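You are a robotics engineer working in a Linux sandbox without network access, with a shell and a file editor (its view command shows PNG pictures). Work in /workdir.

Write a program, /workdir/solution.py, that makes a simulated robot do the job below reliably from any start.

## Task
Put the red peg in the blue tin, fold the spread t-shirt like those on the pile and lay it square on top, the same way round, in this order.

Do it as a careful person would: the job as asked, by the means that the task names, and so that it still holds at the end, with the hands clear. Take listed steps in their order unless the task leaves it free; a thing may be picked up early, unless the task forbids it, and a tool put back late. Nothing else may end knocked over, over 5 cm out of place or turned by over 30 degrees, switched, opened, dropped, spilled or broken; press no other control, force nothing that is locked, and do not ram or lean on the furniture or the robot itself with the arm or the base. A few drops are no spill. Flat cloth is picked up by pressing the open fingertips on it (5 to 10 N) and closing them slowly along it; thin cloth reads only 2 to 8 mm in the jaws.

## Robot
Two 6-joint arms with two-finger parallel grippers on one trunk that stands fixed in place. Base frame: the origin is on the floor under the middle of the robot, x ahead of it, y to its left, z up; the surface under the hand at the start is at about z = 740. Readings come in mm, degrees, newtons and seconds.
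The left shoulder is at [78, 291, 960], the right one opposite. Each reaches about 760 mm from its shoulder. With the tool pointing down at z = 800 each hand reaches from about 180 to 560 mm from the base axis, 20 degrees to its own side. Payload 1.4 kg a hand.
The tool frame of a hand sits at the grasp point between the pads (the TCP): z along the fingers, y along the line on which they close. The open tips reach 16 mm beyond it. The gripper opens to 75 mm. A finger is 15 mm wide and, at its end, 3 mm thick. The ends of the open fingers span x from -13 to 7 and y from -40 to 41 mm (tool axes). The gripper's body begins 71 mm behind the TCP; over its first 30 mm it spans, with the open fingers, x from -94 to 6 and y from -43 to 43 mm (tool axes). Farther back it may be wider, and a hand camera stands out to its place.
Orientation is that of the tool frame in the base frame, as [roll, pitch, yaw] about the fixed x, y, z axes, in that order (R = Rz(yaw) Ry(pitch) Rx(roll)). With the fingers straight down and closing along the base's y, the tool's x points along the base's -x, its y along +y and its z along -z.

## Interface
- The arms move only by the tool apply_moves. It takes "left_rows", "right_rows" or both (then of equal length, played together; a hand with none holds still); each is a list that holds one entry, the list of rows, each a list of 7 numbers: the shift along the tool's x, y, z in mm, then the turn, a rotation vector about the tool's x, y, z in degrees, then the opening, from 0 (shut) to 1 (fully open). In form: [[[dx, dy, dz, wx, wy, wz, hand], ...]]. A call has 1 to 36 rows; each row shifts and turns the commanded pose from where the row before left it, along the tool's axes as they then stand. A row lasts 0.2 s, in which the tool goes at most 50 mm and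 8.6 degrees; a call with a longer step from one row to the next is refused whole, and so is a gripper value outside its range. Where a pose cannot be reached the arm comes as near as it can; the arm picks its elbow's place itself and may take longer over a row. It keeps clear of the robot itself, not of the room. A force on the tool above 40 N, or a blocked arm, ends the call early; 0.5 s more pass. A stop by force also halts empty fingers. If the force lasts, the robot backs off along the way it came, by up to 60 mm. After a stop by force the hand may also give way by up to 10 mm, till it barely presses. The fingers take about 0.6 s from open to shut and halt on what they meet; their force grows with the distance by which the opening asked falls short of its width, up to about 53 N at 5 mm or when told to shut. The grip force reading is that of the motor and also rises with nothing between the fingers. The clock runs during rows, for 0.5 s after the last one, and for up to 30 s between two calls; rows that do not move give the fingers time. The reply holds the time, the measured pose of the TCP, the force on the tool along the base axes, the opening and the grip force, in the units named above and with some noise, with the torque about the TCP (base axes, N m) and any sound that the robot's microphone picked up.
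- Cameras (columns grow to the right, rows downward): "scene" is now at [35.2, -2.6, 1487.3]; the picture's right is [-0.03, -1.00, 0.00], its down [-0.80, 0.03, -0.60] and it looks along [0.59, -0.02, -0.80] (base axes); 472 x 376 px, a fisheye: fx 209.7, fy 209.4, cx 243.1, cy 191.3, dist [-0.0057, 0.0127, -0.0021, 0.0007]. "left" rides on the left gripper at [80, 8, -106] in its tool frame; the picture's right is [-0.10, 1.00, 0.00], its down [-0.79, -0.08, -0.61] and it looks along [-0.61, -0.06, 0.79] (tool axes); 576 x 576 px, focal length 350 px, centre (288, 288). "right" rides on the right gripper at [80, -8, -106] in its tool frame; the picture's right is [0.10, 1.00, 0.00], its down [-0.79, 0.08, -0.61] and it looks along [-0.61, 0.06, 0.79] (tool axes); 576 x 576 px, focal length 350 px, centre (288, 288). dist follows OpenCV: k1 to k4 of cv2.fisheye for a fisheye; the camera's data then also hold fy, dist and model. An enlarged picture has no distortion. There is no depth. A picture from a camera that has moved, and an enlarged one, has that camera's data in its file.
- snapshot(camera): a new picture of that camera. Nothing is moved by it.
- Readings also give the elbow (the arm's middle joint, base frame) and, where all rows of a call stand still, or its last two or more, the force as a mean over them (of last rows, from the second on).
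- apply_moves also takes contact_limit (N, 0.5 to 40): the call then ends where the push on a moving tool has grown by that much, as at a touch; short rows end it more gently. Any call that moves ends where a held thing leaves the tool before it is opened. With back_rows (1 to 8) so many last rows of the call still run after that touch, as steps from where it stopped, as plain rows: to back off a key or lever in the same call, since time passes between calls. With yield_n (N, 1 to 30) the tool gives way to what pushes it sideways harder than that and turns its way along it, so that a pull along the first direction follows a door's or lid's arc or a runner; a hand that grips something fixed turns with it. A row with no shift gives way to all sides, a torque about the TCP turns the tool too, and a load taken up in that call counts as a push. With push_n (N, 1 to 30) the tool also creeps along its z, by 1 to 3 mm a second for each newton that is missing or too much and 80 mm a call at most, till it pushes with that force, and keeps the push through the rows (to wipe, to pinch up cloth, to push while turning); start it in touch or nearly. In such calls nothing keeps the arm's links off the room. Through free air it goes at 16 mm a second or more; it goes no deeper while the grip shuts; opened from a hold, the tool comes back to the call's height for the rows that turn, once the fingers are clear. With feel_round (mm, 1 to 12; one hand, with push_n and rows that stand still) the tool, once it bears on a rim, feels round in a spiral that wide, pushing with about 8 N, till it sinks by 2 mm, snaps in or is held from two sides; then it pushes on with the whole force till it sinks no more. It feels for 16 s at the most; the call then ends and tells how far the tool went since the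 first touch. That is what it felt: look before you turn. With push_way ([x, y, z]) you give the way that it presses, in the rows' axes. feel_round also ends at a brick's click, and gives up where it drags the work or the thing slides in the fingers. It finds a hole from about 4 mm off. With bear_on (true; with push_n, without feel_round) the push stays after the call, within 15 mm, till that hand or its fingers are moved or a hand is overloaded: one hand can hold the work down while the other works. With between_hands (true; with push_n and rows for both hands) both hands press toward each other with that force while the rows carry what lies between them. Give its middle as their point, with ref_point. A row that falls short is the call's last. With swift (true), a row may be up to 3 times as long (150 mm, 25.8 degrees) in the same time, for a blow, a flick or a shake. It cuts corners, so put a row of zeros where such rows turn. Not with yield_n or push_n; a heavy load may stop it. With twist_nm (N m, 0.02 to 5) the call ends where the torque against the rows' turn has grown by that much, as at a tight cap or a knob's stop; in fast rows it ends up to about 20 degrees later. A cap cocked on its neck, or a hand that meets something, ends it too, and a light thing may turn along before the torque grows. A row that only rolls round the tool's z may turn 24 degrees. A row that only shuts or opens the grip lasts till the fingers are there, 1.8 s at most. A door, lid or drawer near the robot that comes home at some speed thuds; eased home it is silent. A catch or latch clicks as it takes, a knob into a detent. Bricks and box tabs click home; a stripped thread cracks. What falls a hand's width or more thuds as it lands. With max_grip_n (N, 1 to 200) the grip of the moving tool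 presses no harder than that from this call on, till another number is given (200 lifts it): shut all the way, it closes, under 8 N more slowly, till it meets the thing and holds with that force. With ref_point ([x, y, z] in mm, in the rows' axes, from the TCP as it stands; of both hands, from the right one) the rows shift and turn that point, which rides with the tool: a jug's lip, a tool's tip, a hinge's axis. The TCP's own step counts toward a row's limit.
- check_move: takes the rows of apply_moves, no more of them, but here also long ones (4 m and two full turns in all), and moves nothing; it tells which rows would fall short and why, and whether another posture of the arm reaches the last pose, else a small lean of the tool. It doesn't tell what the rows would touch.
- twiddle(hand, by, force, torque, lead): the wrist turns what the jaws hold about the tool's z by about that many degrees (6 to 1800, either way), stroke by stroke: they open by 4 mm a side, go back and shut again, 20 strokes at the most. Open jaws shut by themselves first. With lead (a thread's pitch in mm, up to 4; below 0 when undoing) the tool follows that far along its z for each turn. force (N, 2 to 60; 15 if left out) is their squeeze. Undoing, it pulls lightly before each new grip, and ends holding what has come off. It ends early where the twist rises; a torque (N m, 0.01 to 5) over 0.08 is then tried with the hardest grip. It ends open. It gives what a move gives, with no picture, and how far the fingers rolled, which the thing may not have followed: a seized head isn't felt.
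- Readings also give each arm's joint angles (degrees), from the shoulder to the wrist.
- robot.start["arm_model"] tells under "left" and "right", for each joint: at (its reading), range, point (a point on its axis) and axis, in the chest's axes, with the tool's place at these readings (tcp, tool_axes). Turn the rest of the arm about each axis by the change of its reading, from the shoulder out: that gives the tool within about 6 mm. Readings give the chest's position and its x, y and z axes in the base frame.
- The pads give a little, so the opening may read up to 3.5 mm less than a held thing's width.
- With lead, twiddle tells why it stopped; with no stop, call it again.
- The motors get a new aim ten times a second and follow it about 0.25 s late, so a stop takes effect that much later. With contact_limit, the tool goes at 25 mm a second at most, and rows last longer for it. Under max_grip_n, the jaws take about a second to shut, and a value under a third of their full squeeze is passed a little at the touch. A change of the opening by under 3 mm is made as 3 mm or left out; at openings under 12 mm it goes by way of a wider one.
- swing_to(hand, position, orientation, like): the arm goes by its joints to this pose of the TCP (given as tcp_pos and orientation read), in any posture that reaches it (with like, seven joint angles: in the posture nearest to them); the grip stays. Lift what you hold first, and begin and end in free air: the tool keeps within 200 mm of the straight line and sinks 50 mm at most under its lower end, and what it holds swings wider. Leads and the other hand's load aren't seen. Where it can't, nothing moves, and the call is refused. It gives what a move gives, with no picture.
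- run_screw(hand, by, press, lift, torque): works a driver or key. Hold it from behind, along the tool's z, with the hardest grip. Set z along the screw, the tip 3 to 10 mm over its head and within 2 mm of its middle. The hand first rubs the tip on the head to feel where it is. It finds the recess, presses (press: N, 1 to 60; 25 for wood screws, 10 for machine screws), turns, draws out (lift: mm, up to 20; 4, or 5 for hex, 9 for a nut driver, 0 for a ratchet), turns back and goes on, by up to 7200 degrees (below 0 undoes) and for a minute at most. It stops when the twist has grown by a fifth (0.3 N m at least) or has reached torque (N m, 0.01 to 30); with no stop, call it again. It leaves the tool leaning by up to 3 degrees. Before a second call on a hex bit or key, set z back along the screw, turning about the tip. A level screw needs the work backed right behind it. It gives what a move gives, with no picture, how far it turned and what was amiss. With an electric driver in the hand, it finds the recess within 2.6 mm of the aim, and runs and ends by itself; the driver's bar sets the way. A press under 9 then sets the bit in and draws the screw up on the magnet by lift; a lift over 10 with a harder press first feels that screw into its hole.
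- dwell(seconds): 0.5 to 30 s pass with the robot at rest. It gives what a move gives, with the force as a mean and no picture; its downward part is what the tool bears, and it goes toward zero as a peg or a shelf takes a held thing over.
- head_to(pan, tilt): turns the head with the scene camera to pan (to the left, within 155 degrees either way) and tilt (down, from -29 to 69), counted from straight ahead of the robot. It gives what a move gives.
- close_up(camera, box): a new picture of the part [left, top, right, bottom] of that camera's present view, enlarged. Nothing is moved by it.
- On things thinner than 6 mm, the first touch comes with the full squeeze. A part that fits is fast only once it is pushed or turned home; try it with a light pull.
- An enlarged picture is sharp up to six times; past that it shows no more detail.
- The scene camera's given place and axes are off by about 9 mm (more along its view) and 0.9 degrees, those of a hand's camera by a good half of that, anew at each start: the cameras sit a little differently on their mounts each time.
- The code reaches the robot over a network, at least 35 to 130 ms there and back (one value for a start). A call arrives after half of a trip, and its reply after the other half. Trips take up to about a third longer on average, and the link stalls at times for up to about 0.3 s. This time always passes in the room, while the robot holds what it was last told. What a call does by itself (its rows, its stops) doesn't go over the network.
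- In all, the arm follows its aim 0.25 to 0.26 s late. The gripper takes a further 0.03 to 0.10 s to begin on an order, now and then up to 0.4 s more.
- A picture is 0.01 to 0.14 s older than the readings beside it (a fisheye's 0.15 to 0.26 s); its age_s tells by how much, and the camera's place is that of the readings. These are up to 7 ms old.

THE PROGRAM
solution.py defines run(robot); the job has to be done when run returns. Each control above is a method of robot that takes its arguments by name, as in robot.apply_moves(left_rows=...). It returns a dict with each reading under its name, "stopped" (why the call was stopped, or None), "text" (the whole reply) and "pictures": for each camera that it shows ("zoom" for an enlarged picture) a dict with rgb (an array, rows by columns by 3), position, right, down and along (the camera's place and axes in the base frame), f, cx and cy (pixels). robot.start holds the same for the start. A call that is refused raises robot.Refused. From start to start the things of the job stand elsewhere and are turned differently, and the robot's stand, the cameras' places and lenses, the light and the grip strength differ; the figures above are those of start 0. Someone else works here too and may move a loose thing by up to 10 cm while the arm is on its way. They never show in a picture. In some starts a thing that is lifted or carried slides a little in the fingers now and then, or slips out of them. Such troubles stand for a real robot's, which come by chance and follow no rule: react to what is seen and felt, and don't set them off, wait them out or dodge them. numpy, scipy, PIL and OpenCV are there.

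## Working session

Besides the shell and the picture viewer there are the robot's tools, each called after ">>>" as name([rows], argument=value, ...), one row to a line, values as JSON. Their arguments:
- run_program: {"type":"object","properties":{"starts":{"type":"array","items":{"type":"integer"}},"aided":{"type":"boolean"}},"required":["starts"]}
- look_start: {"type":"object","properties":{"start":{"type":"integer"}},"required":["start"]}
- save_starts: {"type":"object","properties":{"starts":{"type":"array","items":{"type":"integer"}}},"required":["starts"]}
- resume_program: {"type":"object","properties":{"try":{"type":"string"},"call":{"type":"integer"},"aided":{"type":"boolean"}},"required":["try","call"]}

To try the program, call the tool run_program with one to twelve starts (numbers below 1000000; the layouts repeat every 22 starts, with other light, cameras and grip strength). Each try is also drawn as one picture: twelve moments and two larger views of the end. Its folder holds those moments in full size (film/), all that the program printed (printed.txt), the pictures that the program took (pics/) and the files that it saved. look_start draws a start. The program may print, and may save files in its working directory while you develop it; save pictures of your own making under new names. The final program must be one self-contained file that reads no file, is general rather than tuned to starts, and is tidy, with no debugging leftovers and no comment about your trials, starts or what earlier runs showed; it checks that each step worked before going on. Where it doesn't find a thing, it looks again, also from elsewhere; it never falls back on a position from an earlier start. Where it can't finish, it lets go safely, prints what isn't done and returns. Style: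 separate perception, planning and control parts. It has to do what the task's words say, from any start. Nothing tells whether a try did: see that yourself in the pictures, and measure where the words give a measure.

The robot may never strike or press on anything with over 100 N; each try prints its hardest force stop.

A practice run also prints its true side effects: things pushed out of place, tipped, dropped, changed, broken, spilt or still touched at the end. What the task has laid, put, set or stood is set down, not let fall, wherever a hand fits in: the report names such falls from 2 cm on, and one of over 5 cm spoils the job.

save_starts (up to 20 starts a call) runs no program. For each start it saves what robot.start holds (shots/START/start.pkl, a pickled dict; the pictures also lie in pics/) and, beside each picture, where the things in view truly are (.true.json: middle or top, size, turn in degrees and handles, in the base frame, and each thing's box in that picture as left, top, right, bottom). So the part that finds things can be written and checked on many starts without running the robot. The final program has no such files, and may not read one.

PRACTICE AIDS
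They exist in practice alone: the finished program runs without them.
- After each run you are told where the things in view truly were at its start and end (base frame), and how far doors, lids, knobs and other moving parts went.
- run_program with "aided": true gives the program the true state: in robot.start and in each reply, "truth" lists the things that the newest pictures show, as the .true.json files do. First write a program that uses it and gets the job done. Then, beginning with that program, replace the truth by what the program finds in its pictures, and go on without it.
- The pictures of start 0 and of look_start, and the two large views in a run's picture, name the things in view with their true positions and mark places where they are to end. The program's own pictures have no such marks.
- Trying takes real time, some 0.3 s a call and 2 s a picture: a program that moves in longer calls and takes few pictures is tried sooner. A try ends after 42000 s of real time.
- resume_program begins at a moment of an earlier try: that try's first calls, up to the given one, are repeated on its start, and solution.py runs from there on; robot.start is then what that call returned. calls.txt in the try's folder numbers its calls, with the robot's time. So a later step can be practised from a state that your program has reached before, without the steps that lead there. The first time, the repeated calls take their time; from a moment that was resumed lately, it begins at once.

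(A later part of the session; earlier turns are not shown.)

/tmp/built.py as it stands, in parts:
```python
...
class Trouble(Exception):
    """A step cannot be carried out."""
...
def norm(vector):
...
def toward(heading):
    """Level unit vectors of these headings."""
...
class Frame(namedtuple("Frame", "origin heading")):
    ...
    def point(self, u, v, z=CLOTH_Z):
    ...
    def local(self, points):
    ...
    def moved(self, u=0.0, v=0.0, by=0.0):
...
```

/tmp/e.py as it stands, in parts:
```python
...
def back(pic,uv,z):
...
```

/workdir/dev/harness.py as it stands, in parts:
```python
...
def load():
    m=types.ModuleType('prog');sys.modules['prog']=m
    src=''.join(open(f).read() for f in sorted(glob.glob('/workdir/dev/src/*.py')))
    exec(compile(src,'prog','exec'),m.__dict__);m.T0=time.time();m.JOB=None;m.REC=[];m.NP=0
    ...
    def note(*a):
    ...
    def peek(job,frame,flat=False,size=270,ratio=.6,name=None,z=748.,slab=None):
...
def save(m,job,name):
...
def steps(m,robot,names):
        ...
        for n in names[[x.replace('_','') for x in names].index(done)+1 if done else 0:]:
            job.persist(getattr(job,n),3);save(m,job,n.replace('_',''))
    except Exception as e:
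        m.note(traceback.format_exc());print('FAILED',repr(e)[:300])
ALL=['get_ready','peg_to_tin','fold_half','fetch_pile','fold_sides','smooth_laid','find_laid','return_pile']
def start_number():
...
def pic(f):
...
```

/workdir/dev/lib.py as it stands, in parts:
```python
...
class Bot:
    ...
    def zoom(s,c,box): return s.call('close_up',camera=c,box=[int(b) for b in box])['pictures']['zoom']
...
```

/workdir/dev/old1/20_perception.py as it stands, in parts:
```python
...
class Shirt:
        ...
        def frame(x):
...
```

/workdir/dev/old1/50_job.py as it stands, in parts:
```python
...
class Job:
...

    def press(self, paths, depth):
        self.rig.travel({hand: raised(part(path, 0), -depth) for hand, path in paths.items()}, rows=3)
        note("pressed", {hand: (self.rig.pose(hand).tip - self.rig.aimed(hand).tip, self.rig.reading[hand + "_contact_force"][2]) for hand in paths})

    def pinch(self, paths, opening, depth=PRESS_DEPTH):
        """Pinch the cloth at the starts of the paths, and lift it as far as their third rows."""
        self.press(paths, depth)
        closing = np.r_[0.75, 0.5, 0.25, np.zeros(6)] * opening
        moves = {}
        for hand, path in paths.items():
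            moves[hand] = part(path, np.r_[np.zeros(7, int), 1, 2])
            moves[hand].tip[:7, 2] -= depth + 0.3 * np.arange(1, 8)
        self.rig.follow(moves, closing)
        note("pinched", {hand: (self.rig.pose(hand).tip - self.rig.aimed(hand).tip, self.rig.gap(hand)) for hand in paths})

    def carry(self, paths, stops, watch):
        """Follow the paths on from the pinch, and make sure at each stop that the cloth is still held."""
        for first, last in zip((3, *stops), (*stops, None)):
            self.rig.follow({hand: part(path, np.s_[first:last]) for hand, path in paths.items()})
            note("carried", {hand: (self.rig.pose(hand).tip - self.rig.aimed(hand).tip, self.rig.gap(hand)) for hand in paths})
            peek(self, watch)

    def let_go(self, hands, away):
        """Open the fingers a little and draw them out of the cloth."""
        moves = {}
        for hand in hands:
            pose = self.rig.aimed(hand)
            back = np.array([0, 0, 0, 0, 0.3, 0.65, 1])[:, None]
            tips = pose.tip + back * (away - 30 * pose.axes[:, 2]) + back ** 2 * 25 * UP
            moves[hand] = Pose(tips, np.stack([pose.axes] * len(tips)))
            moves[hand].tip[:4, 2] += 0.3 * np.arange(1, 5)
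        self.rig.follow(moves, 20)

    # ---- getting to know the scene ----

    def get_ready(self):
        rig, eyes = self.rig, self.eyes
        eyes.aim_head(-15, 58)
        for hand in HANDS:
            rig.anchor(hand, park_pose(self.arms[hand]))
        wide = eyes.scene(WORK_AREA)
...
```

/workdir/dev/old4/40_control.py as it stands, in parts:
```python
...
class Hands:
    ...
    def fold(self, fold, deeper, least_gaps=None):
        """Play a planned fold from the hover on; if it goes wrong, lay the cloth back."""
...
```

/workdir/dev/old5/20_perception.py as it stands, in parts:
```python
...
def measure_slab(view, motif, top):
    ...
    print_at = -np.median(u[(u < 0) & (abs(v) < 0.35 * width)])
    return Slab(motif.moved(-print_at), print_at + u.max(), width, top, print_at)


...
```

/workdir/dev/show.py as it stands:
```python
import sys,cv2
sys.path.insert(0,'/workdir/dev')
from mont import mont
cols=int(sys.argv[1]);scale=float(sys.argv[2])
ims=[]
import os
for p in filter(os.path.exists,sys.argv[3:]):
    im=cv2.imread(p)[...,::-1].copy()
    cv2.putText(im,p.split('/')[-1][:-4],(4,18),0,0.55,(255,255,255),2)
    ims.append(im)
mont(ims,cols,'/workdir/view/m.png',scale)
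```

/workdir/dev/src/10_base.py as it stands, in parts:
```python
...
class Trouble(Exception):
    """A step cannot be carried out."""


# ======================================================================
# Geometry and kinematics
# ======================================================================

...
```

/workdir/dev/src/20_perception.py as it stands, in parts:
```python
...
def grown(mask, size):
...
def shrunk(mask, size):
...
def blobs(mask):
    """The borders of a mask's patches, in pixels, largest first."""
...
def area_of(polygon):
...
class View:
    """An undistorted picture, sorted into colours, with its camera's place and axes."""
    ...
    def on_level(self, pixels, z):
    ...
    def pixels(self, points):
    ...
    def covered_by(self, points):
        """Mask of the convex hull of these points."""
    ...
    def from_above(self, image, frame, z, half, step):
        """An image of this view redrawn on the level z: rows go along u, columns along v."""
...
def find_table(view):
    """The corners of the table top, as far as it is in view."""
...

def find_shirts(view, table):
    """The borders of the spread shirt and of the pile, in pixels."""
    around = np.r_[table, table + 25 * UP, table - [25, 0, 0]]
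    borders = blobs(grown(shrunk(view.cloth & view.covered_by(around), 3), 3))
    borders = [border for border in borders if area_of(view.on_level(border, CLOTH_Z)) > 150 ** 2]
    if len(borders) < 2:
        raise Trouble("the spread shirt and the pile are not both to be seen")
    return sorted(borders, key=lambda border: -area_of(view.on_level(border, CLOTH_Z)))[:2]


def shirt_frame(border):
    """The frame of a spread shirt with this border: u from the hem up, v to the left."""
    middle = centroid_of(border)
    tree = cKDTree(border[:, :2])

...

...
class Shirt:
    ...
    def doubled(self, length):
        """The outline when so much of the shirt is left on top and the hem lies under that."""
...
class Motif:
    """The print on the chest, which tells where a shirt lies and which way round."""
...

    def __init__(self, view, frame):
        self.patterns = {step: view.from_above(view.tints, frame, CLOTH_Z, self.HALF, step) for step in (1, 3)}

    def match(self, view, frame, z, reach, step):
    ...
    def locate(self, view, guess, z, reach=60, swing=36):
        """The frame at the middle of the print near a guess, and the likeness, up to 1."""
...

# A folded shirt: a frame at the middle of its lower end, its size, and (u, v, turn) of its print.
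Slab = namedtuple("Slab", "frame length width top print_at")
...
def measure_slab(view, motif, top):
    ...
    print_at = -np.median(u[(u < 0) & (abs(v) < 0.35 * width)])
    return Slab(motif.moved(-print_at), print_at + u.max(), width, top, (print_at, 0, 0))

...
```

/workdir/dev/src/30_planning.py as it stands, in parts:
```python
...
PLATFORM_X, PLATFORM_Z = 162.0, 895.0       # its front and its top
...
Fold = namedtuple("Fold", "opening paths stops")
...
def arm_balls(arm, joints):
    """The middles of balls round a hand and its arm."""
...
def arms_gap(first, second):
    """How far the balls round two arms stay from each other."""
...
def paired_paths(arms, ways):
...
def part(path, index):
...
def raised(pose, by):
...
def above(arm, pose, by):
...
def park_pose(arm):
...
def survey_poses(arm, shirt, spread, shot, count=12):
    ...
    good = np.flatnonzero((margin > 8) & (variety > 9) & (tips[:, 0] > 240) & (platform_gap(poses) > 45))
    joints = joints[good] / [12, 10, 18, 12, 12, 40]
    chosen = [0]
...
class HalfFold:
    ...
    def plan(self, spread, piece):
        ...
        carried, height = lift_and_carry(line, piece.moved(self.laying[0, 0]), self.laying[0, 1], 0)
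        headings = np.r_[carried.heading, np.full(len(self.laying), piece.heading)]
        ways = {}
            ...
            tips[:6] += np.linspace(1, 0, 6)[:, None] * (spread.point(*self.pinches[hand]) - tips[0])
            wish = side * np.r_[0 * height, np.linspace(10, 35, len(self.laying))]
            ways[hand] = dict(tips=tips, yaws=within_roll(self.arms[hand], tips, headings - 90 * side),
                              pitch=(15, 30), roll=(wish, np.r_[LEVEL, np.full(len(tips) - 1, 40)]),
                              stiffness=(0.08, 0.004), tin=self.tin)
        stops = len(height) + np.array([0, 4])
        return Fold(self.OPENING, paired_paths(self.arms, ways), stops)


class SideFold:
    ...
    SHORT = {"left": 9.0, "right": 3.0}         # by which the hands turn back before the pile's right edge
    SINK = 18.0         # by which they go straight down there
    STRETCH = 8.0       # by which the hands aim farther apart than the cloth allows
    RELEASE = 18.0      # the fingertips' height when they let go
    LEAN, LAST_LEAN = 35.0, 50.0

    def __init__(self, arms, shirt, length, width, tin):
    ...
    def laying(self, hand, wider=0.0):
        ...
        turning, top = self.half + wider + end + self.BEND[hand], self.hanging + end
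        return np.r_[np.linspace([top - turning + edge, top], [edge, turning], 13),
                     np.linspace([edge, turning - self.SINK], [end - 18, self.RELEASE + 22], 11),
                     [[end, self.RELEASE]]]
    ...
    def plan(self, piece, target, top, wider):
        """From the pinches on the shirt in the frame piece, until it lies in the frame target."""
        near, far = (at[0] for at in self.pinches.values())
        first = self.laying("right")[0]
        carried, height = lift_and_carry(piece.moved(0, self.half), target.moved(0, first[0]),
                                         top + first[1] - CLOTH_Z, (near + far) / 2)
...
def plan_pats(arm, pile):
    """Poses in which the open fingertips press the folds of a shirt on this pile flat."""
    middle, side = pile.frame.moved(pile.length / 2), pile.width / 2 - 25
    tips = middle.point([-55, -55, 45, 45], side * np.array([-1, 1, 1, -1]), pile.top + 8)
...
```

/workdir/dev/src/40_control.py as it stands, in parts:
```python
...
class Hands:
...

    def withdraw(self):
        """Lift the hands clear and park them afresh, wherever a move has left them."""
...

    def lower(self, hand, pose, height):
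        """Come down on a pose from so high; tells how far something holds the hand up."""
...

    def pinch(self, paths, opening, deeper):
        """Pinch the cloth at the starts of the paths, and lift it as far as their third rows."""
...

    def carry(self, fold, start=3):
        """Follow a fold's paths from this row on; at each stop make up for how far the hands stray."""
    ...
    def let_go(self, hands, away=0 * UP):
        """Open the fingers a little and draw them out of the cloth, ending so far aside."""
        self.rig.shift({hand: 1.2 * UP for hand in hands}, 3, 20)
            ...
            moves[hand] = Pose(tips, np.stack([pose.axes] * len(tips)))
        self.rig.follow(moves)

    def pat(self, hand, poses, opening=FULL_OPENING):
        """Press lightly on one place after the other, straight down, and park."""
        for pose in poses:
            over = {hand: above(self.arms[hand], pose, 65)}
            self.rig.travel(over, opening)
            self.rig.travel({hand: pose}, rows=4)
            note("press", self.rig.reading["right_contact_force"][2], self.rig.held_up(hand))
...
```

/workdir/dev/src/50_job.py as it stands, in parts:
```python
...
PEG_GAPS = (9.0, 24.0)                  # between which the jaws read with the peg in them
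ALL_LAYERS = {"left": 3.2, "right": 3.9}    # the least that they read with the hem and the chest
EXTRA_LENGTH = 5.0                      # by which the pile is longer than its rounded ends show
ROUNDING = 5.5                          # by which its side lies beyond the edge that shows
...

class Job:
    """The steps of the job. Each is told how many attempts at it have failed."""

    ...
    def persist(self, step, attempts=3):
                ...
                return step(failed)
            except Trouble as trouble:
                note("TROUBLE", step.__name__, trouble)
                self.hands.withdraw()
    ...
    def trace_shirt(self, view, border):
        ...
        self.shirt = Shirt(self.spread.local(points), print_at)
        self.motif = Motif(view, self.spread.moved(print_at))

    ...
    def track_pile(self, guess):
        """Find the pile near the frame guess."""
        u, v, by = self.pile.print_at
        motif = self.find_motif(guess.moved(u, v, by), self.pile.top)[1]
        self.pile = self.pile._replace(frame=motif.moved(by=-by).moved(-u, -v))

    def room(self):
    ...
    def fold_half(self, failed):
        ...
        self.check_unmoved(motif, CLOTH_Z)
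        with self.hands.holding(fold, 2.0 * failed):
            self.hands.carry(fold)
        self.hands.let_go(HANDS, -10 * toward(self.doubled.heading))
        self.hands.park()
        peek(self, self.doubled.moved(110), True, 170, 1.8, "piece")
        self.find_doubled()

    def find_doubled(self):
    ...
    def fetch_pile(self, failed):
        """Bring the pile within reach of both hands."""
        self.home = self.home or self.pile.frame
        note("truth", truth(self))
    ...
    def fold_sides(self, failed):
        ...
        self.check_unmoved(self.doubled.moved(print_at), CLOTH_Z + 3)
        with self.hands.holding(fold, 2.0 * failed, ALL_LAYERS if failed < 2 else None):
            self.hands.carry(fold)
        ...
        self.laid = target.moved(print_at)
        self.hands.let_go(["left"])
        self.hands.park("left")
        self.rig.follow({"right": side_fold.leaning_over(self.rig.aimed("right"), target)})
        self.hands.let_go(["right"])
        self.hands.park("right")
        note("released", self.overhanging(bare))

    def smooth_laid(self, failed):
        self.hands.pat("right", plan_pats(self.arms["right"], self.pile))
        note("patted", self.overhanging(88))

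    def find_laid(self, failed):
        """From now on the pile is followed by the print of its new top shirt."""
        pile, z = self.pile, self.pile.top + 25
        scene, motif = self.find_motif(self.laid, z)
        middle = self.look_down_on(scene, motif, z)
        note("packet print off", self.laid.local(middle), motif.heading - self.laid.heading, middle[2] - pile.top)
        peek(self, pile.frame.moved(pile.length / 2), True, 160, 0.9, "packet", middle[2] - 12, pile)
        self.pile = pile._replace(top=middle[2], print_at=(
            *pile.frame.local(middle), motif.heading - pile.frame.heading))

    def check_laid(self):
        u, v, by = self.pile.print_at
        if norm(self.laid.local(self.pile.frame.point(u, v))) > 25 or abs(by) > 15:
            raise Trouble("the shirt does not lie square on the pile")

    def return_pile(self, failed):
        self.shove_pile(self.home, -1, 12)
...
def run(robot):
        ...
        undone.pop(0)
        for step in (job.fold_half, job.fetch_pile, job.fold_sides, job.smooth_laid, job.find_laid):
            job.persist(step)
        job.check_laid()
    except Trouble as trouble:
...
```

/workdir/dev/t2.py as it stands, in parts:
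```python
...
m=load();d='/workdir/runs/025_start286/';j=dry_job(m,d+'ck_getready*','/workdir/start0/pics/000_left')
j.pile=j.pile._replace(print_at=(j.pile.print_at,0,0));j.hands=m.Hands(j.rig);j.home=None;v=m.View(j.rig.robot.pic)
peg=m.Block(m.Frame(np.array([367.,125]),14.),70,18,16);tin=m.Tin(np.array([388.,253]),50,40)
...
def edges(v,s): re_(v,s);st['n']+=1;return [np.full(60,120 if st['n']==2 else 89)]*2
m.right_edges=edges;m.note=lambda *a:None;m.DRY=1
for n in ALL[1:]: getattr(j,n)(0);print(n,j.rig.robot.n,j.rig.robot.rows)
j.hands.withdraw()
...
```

```bash
cd /workdir; python3 - <<'E'
def edit(p):
    global s,path
    if 'path' in globals(): open(path,'w').write(s)
    path=p and '/workdir/dev/'+p
    if p: s=open(path).read()
def rep(a,b,n=1):
    global s
    assert s.count(a)==n,(a,s.count(a));s=s.replace(a,b)
def cut(a,b,new):
    global s
    i=s.index(a);j=s.index(b,i) if b else len(s);s=s[:i]+new+s[j:]
edit('src/20_perception.py')
cut('def find_shirts(','def shirt_frame','''def find_shirts(view, table):
    """The borders of the spread shirt and of the pile, in pixels."""
    def area(border):
        return area_of(view.on_level(border, CLOTH_Z))

    washed_out = (view.brightness > 1.5 * np.median(view.brightness[view.table])) & ~view.table
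    on_table = view.covered_by(np.r_[table, table + 25 * UP, table - [25, 0, 0]])
    borders = sorted(blobs(grown(shrunk((view.cloth | washed_out) & on_table, 3), 3)), key=area, reverse=True)
    if len(borders) < 2 or area(borders[0]) < 300 ** 2 or area(borders[1]) < 150 ** 2:
        raise Trouble("the spread shirt and the pile are not both to be seen")
    return borders[:2]


''')
rep('''    def __init__(self, view, frame):
        self.patterns = {step: view.from_above(view.tints, frame, CLOTH_Z, self.HALF, step) for step in (1, 3)}
''','''    def __init__(self, view, frame, z):
        self.patterns = {step: view.from_above(view.tints, frame, z, self.HALF, step) for step in (1, 3)}
''')
rep("its size, and (u, v, turn) of its print.","its size, and how far up it the print lies.")
rep("width, top, (print_at, 0, 0))","width, top, print_at)")

edit('src/30_planning.py')
rep('''    joints = joints[good] / [12''','''    if not len(good):
        raise Trouble("a hand's camera cannot be brought over the shirt's edge")
    joints = joints[good] / [12''')
rep('''            wish = side * np.r_[0 * height, np.linspace(10, 35, len(self.laying))]
            ways[hand] = dict(tips=tips, yaws=within_roll(self.arms[hand], tips, headings - 90 * side),
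''','''            # One more row, left out below, keeps room for the hand to leave the cloth.
            tips = np.r_[tips, piece.point([-25], v, tips[-1, 2] + 50)]
            wish = side * np.r_[0 * height, np.linspace(10, 35, len(self.laying)), 35]
            ways[hand] = dict(tips=tips, yaws=within_roll(self.arms[hand], tips, headings - 90 * side),
''')
rep("np.full(len(self.laying), piece.heading)]","np.full(len(self.laying) + 1, piece.heading)]")
rep('''        stops = len(height) + np.array([0, 4])
        return Fold(self.OPENING, paired_paths(self.arms, ways), stops)
''','''        paths = {hand: part(path, np.s_[:-1]) for hand, path in paired_paths(self.arms, ways).items()}
        return Fold(self.OPENING, paths, len(height) + np.array([0, 4]))
''')
rep('''    RELEASE = 18.0      # the fingertips' height when they let go
''','''    RELEASE = 18.0      # the fingertips' height when they let go
    SPRING = 5.0        # by which the cloth moves toward the collar as they do
''')
rep('''        near, far = (at[0] for at in self.pinches.values())
''','''        near, far = (at[0] for at in self.pinches.values())
        target = target.moved(-self.SPRING)
''')
rep("pile.width / 2 - 25","pile.width / 2 - 21")

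edit('src/40_control.py')
cut('    def withdraw(self)','    def lower(','''    def withdraw(self, hands=HANDS):
        """Lift hands clear and park them afresh, wherever a move has left them."""
        rig = self.rig
        for hand in hands:
            with suppress(Trouble):
                if rig.aimed(hand).tip[2] < PLATFORM_Z:
                    rig.travel({hand: above(self.arms[hand], rig.aimed(hand), 85)}, rows=3)
        for hand in hands:
            with suppress(Trouble):
                self.park(hand)
            rig.anchor(hand, park_pose(self.arms[hand]))

''')
cut('    def pinch(self','    def carry(','''    def press(self, paths, depth):
        self.rig.travel({hand: raised(part(path, 0), -depth) for hand, path in paths.items()}, rows=3)
        note("pressed", {hand: (self.rig.pose(hand).tip - self.rig.aimed(hand).tip, self.rig.reading[hand + "_contact_force"][2]) for hand in paths})

    def gather(self, paths, opening, depth):
        """Close the pressing fingertips slowly, and lift the cloth as far as the paths' third rows."""
        closing = np.r_[np.arange(opening - 9, 0, -9), np.zeros(4)]
        moves = {hand: part(path, np.r_[np.zeros(len(closing), int), 1, 2]) for hand, path in paths.items()}
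        for move in moves.values():
            move.tip[:-2, 2] -= depth + np.linspace(0.3, 2.1, len(closing))
        self.rig.follow(moves, np.r_[closing, 0, 0])
        note("pinched", {hand: (self.rig.pose(hand).tip - self.rig.aimed(hand).tip, self.rig.gap(hand)) for hand in paths})

    def pinch(self, fold, wanted_gaps):
        """Pinch the cloth. A hand that gets too little smooths its pleat out and presses harder."""
        paths = fold.paths
        for attempt in range(3):
            depth = self.PRESS_DEPTH + 3 * attempt
            self.press(paths, depth)
            if attempt:
                self.rig.shift({hand: 0 * UP for hand in paths}, 6, np.linspace(0, fold.opening, 7)[1:])
            self.gather(paths, fold.opening, depth)
            paths = {hand: path for hand, path in paths.items() if self.rig.gap(hand) < wanted_gaps[hand]}
            if not paths:
                return

    def check_grip(self):
        for hand in HANDS:
            if self.rig.gap(hand) < self.CLOTH_GAP:
                raise Trouble(f"the {hand} hand does not hold the cloth")

    @contextmanager
    def holding(self, fold, wanted_gaps):
        """Pinch the cloth for a fold; if anything goes wrong while it is held, lay it back."""
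        try:
            self.pinch(fold, wanted_gaps)
            yield
        except Trouble:
            with suppress(Trouble):
                self.go_back(fold, 0)
            self.let_go(HANDS)
            raise

''')
rep('''draw them out of the cloth, ending so far aside."""''','''draw them out of the cloth, ending so far aside, and park."""''')
rep('"""Open the fingers a little and draw','"""Open the fingers a little, draw')
rep('''        self.rig.follow(moves)

    def pat(self, hand, poses, opening=FULL_OPENING):''','''        try:
            self.rig.follow(moves)
            self.park(*hands)
        except Trouble:
            note("TROUBLE in let_go")
            self.withdraw(hands)

    def pat(self, hand, poses):''')
rep("self.rig.travel(over, opening)","self.rig.travel(over, FULL_OPENING)")

edit('src/50_job.py')
rep('''ALL_LAYERS = {"left": 3.2, "right": 3.9}    # the least that they read with the hem and the chest
''','''ONE_LAYER = {"left": 1.0, "right": 1.0}     # the least that they read with a pleat of the spread shirt
ALL_LAYERS = {"left": 3.2, "right": 3.9}    # and with one of both the hem and the chest
LAID_HEIGHT = 29.0                      # of the freshly folded shirt's print over the pile
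''')
rep('''class Job:
''','''class Job:
''')
rep("Motif(view, self.spread.moved(print_at))","Motif(view, self.spread.moved(print_at), CLOTH_Z)")
rep('''        u, v, by = self.pile.print_at
        motif = self.find_motif(guess.moved(u, v, by), self.pile.top)[1]
        self.pile = self.pile._replace(frame=motif.moved(by=-by).moved(-u, -v))
''','''        motif = self.find_motif(guess.moved(self.pile.print_at), self.pile.top)[1]
        self.pile = self.pile._replace(frame=motif.moved(-self.pile.print_at))
''')
rep("holding(fold, 2.0 * failed):","holding(fold, ONE_LAYER):")
rep("holding(fold, 2.0 * failed, ALL_LAYERS if failed < 2 else None):","holding(fold, ALL_LAYERS):")
rep('''-10 * toward(self.doubled.heading))
        self.hands.park()
        peek(self, self.doubled.moved(110), True, 170, 1.8, "piece")
        self.find_doubled()
''','''-10 * toward(self.doubled.heading))
        peek(self, self.doubled.moved(110), True, 170, 1.8, "piece")
''')
rep('''        """Bring the pile within reach of both hands."""
''','''        """Bring the pile within reach of both hands, if the doubled shirt is ready for it."""
        self.find_doubled()
''')
cut('        self.hands.let_go(["left"])','    def return_pile','''        self.hands.let_go(["left"])
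        with suppress(Trouble):
            self.rig.follow({"right": side_fold.leaning_over(self.rig.aimed("right"), target)})
        self.hands.let_go(["right"])
        note("released", self.overhanging(bare))

    def smooth_laid(self, failed):
        self.hands.pat("right", plan_pats(self.arms["right"], self.pile))
        note("patted", self.overhanging(88))

    def check_laid(self):
        """Check the shirt on the pile; from now on the pile is followed by the look of its new top."""
        top = self.pile.top + LAID_HEIGHT
        view = self.eyes.scene(around(self.laid.point([0], [0], top), 170))
        found, likeness = self.motif.locate(view, self.laid, top)
        note("packet print off", self.laid.local(found.origin), found.heading - self.laid.heading, likeness)
        peek(self, self.pile.frame.moved(self.pile.length / 2), True, 160, 0.9, "packet", top - 12, self.pile)
        self.motif = Motif(view, self.laid, top)
        self.pile = self.pile._replace(top=top, print_at=self.pile.frame.local(self.laid.origin)[0])
        if (likeness < Motif.LIKE or norm(found.origin - self.laid.origin) > 25
                or abs(found.heading - self.laid.heading) > 15):
            raise Trouble("the shirt does not lie square on the pile")

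''')
rep('''        for step in (job.fold_half, job.fetch_pile, job.fold_sides, job.smooth_laid, job.find_laid):
            job.persist(step)
''','''        for step in (job.fold_half, job.fetch_pile, job.fold_sides, job.smooth_laid):
            job.persist(step)
''')
edit('harness.py')
rep("'find_laid'","'check_laid'")
rep("            job.persist(getattr(job,n),3);save","""            if n=='check_laid':
                try: job.check_laid()
                except m.Trouble as t: m.note('TROUBLE',t)
            else: job.persist(getattr(job,n),3)
            save""")
rep(";save(m,job,n.replace" if False else "save(m,job,n.replace","save(m,job,n.replace")
edit(None)
E
sed -n '/^def steps/,/^ALL/p' dev/harness.py
```

```text
def steps(m,robot,names):
    job,done=begin(m,robot)
    try:
        for n in names[[x.replace('_','') for x in names].index(done)+1 if done else 0:]:
            if n=='check_laid':
                try: job.check_laid()
                except m.Trouble as t: m.note('TROUBLE',t)
            else: job.persist(getattr(job,n),3)
            save(m,job,n.replace('_',''))
    except Exception as e:
        m.note(traceback.format_exc());print('FAILED',repr(e)[:300])
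ALL=['get_ready','peg_to_tin','fold_half','fetch_pile','fold_sides','smooth_laid','check_laid','return_pile']
```

```bash
cd /workdir; python3 - <<'E'
def edit(p):
    global s,path
    if 'path' in globals(): open(path,'w').write(s)
    path=p and '/workdir/dev/'+p
    if p: s=open(path).read()
def rep(a,b,n=1):
    global s
    assert s.count(a)==n,(a,s.count(a));s=s.replace(a,b)
edit('src/10_base.py')
rep('''    """A step cannot be carried out."""
''','''    """A step cannot be carried out."""


# A picture that makes no sense may also end a computation with one of the others.
MISHAPS = (Trouble, ArithmeticError, LookupError, ValueError, cv2.error)
''')
edit('src/40_control.py')
rep('''            yield
        except Trouble:''','''            yield
        except MISHAPS:''')
edit('src/50_job.py')
rep("except Trouble as trouble:","except MISHAPS as trouble:",3)
rep('''        except Trouble:
            self.hands.withdraw()
            if self.holds_peg():''','''        except MISHAPS:
            self.hands.withdraw()
            if self.holds_peg():''')
rep('note("TROUBLE", step.__name__, trouble)','note("TROUBLE", step.__name__, repr(trouble))')
edit('t2.py')
rep("j.pile=j.pile._replace(print_at=(j.pile.print_at,0,0));","")
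rep("getattr(j,n)(0)","getattr(j,n)(*([] if n=='check_laid' else [0]))")
rep("m.right_edges=edges;","m.right_edges=edges;m.Motif.locate=lambda s,v,g,*a:(g,1);")
edit(None)
E
python3 dev/t2.py 2>&1 | tail -8; python3 dev/t7.py 312 335 323 331 341 | cut -c1-200; cat > dev/t10.py <<'E'
import sys;sys.path.insert(0,'/workdir/dev')
from harness import *
m=load();o=[]
for d in sorted(glob.glob('/workdir/runs/02[6-8]_*')):
    p=pic(sorted(glob.glob(d+'/pics/*zoom.png'))[0][:-4]);v=m.View(p);t=m.find_table(v)
    o.append((d[-3:],*[round(m.area_of(v.on_level(b,742))**.5) for b in m.find_shirts(v,t)]))
print(o)
E
python3 dev/t10.py
cat > solution.py <<'E'
import sys; sys.path.insert(0,'/workdir/dev')
from harness import *
def run(robot):
    m=load();n=start_number()
    if n%4==1:      # practise the second attempt at the side pinch
        class Once(dict):
            left={'left','right'} if n%8==1 else {'left'}
            def __getitem__(s,k):
                if k in s.left: s.left.discard(k);return 99
                return dict.__getitem__(s,k)
        m.ALL_LAYERS=Once(m.ALL_LAYERS)
    steps(m,robot,ALL)
E
```

```text
peg_to_tin 24 51
fold_half 36 182
fetch_pile 51 312
fold_sides 80 543
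smooth_laid 94 631
check_laid 95 631
return_pile 110 775
{'left': (20.0, 98.5), 'right': (168.62519270370996, 100.5)} [array([ 94.6, 375.1, -85.5, 195. , -85.5, 177. ,  81.5,  18. ]), array([ 81.6, 357.9, -91.5, 184.8, -91.5, 166.8,  64.3,  18. ])]
312 ([467.6 -25. ] -90.0) ([ 422.6 -275. ] -5.0) 4.9 => [467.6 -25. ] -90.0 [ 422.6 -250. ] -5.0 5.7 pitch 40 tipdist 73 gaps [6, 6] margins [13, 11, 8, 6] 7 
      1.2 [0.5] [1.4] 0.8 [1.8] -17.2 -17.2 282.6 [510.  180.8]
335 ([441.5   0. ] -90.0) ([ 431.5 -250. ] -5.0) 4.9 => [441.5   0. ] -90.0 [ 431.5 -250. ] -5.0 4.9 pitch 35 tipdist 113 gaps [38, 27] margins [13, 10, 7, 7] 7 
      1.2 [0.6] [0.4] 0.9 [1.9] -39.6 -39.6 231.5 [440.4 224.8]
323 ([474. -25.] -90.0) ([ 429. -275.] -5.0) 6.7 => [474. -25.] -90.0 [ 449. -275.] -5.0 13.2 pitch 40 tipdist 62 gaps [10, 7] margins [8, 10, 5, 6] 6 
      1.1 [0.6] [8.5] 0.8 [2.2] -37.8 -37.8 289.0 [517.1 169.9]
331 ([460.2 -25. ] -90.0) ([ 425.2 -275. ] -15.0) 4.9 => [460.2 -50. ] -90.0 [ 425.2 -300. ] -15.0 5.0 pitch 35 tipdist 71 gaps [6, 9] margins [9, 11, 6, 9] 6 
      1.1 [0.6] [0.5] 0.8 [2.] -16.9 -16.9 225.2 [543.1 167.9]
341 ([467.7 -75. ] -90.0) ([ 442.7 -300. ] -5.0) 6.6 => [442.7 -75. ] -90.0 [ 442.7 -300. ] 5.0 8.1 pitch 35 tipdist 62 gaps [9, 5] margins [6, 11, 8, 9] 5 
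      3.3 [0.7] [0.7] 1.0 [2.3] -16.4 -16.4 282.7 [507.8 129.1]
[('308', 401, 205), ('310', 403, 199), ('312', 402, 204), ('313', 401, 202), ('315', 414, 208), ('318', 396, 200), ('320', 399, 201), ('322', 414, 211), ('323', 404, 205), ('324', 406, 213), ('326', 406, 203), ('327', 404, 207), ('330', 403, 202), ('331', 410, 211), ('333', 403, 203), ('335', 405, 203), ('336', 404, 202), ('337', 397, 197), ('339', 404, 203), ('341', 409, 204), ('343', 395, 195), ('345', 397, 200), ('350', 405, 204), ('351', 394, 205), ('354', 407, 203), ('356', 403, 202), ('357', 413, 208), ('360', 413, 209), ('363', 400, 198), ('364', 420, 214), ('365', 412, 207), ('366', 411, 208), ('367', 396, 200), ('368', 404, 207), ('369', 401, 206), ('375', 412, 210)]
```

```bash
cd /workdir; f=""; for d in 028_start364 027_start345 027_start339 027_start341 027_start350 028_start367 027_start333 028_start360 028_start375 028_start356; do f="$f $(ls runs/$d/held*.png | head -1)"; done; python3 dev/show.py 5 0.95 $f
```

```text
(no output)
```

View /workdir/view/m.png

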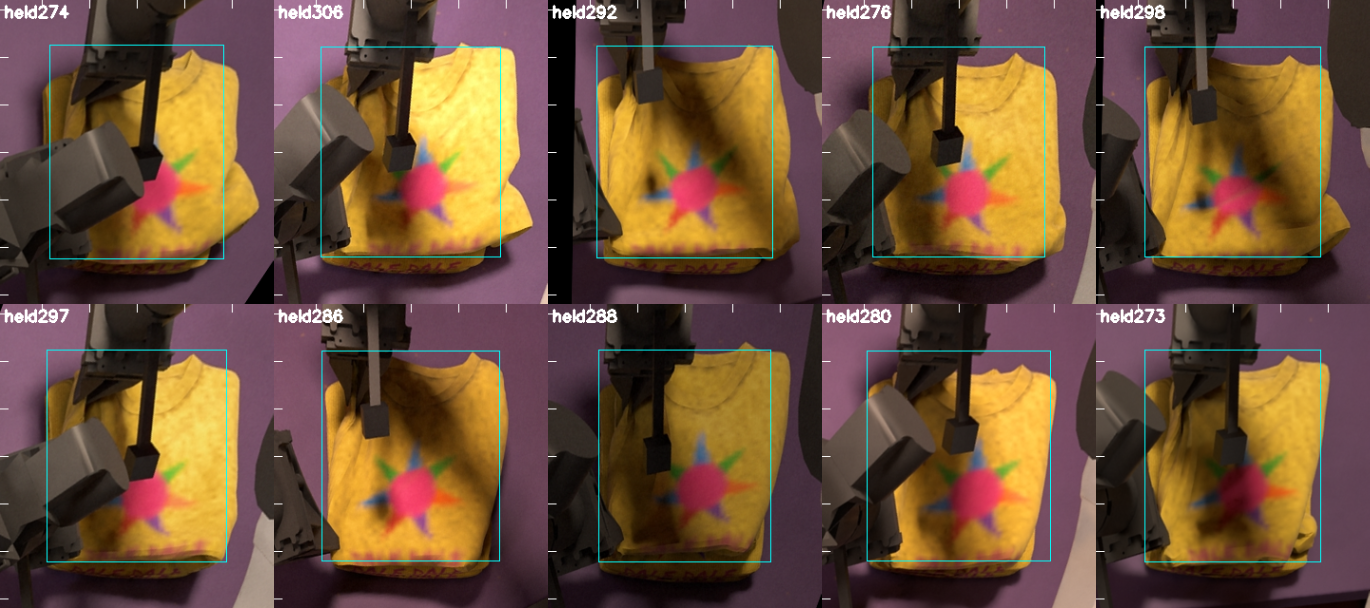

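```bash
cd /workdir; python3 - <<'E'
p='/workdir/dev/src/30_planning.py';s=open(p).read()
def rep(a,b,n=1):
    global s
    assert s.count(a)==n,(a,s.count(a));s=s.replace(a,b)
rep('''        return np.r_[np.linspace([top - turning + edge, top], [edge, turning], 13),
                     np.linspace(''','''        going = np.linspace([top - turning + edge, top], [edge, turning], 13)
        going[:, 0] -= np.interp(np.arange(13), [2, 8, 12], [0, self.LEAD, 0])
        return np.r_[going, np.linspace(''')
rep('''    SINK = 18.0 ''','''    LEAD = 0.0          # by which they run ahead of the cloth as its short near end comes down
    SINK = 18.0 ''')
open(p,'w').write(s)
E
cat > solution.py <<'E'
import sys; sys.path.insert(0,'/workdir/dev')
from harness import *
def run(robot):
    m=load();n=start_number()
    if n%4==1:      # practise the second attempt at the side pinch
        class Once(dict):
            left={'left','right'} if n%8==1 else {'left'}
            def __getitem__(s,k):
                if k in s.left: s.left.discard(k);return 99
                return dict.__getitem__(s,k)
        m.ALL_LAYERS=Once(m.ALL_LAYERS)
    over=m.Job.overhanging;plan=m.SideFold.plan;leads=[65,35]
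    def overhanging(s,bare):
        over(s,bare)
        if not leads: return []
        m.SideFold.LEAD=leads.pop(0);return ['left']
    m.Job.overhanging=overhanging
    m.SideFold.plan=lambda s,piece,target,top,wider:plan(s,piece,target,top,dict(left=0,right=0))
    steps(m,robot,ALL)
E
cat > dev/t11.py <<'E'
import sys;sys.path.insert(0,'/workdir/dev')
from harness import *
m=load();m.note=lambda *a:0
for d in sorted(glob.glob('/workdir/runs/028_*'))[::2]:
    f=glob.glob(d+'/ck_fetchpile*')
    if not f: continue
    j=pickle.load(open(f[0],'rb'));o=[]
    for lead in (0,35,65):
        m.SideFold.LEAD=lead;sf=m.SideFold(j.arms,j.shirt,229,188,j.tin);F=sf.plan(j.doubled,j.pile.frame,782,dict(left=0,right=0))
        Q={h:j.arms[h].solve(F.paths[h]) for h in m.HANDS}
        o.append(([round(Q[h][1].min()) for h in m.HANDS],round(m.arms_gap(*[m.arm_balls(j.arms[h],Q[h][0]) for h in m.HANDS]).min())))
    print(d[-3:],o)
E
python3 dev/t11.py
```

```text
354 [([5, 8], 34), ([5, 8], 34), ([5, 8], 34)]
363 [([8, 10], 32), ([8, 7], 32), ([4, 7], 32)]
367 [([7, 8], 35), ([7, 8], 35), ([1, 8], 33)]
369 [([8, 6], 33), ([8, 6], 32), ([-1, 6], 33)]
```

```bash
cd /workdir; ls; cat solution.py; wc -l dev/src/*.py
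```

```text
dev
pics
runs
shots
solution.py
start0
view
import sys; sys.path.insert(0,'/workdir/dev')
from harness import *
def run(robot):
    m=load();n=start_number()
    if n%4==1:      # practise the second attempt at the side pinch
        class Once(dict):
            left={'left','right'} if n%8==1 else {'left'}
            def __getitem__(s,k):
                if k in s.left: s.left.discard(k);return 99
                return dict.__getitem__(s,k)
        m.ALL_LAYERS=Once(m.ALL_LAYERS)
    over=m.Job.overhanging;plan=m.SideFold.plan;leads=[65,35]
    def overhanging(s,bare):
        over(s,bare)
        if not leads: return []
        m.SideFold.LEAD=leads.pop(0);return ['left']
    m.Job.overhanging=overhanging
    m.SideFold.plan=lambda s,piece,target,top,wider:plan(s,piece,target,top,dict(left=0,right=0))
    steps(m,robot,ALL)
  229 dev/src/10_base.py
  428 dev/src/20_perception.py
  519 dev/src/30_planning.py
  345 dev/src/40_control.py
  384 dev/src/50_job.py
 1905 total
```

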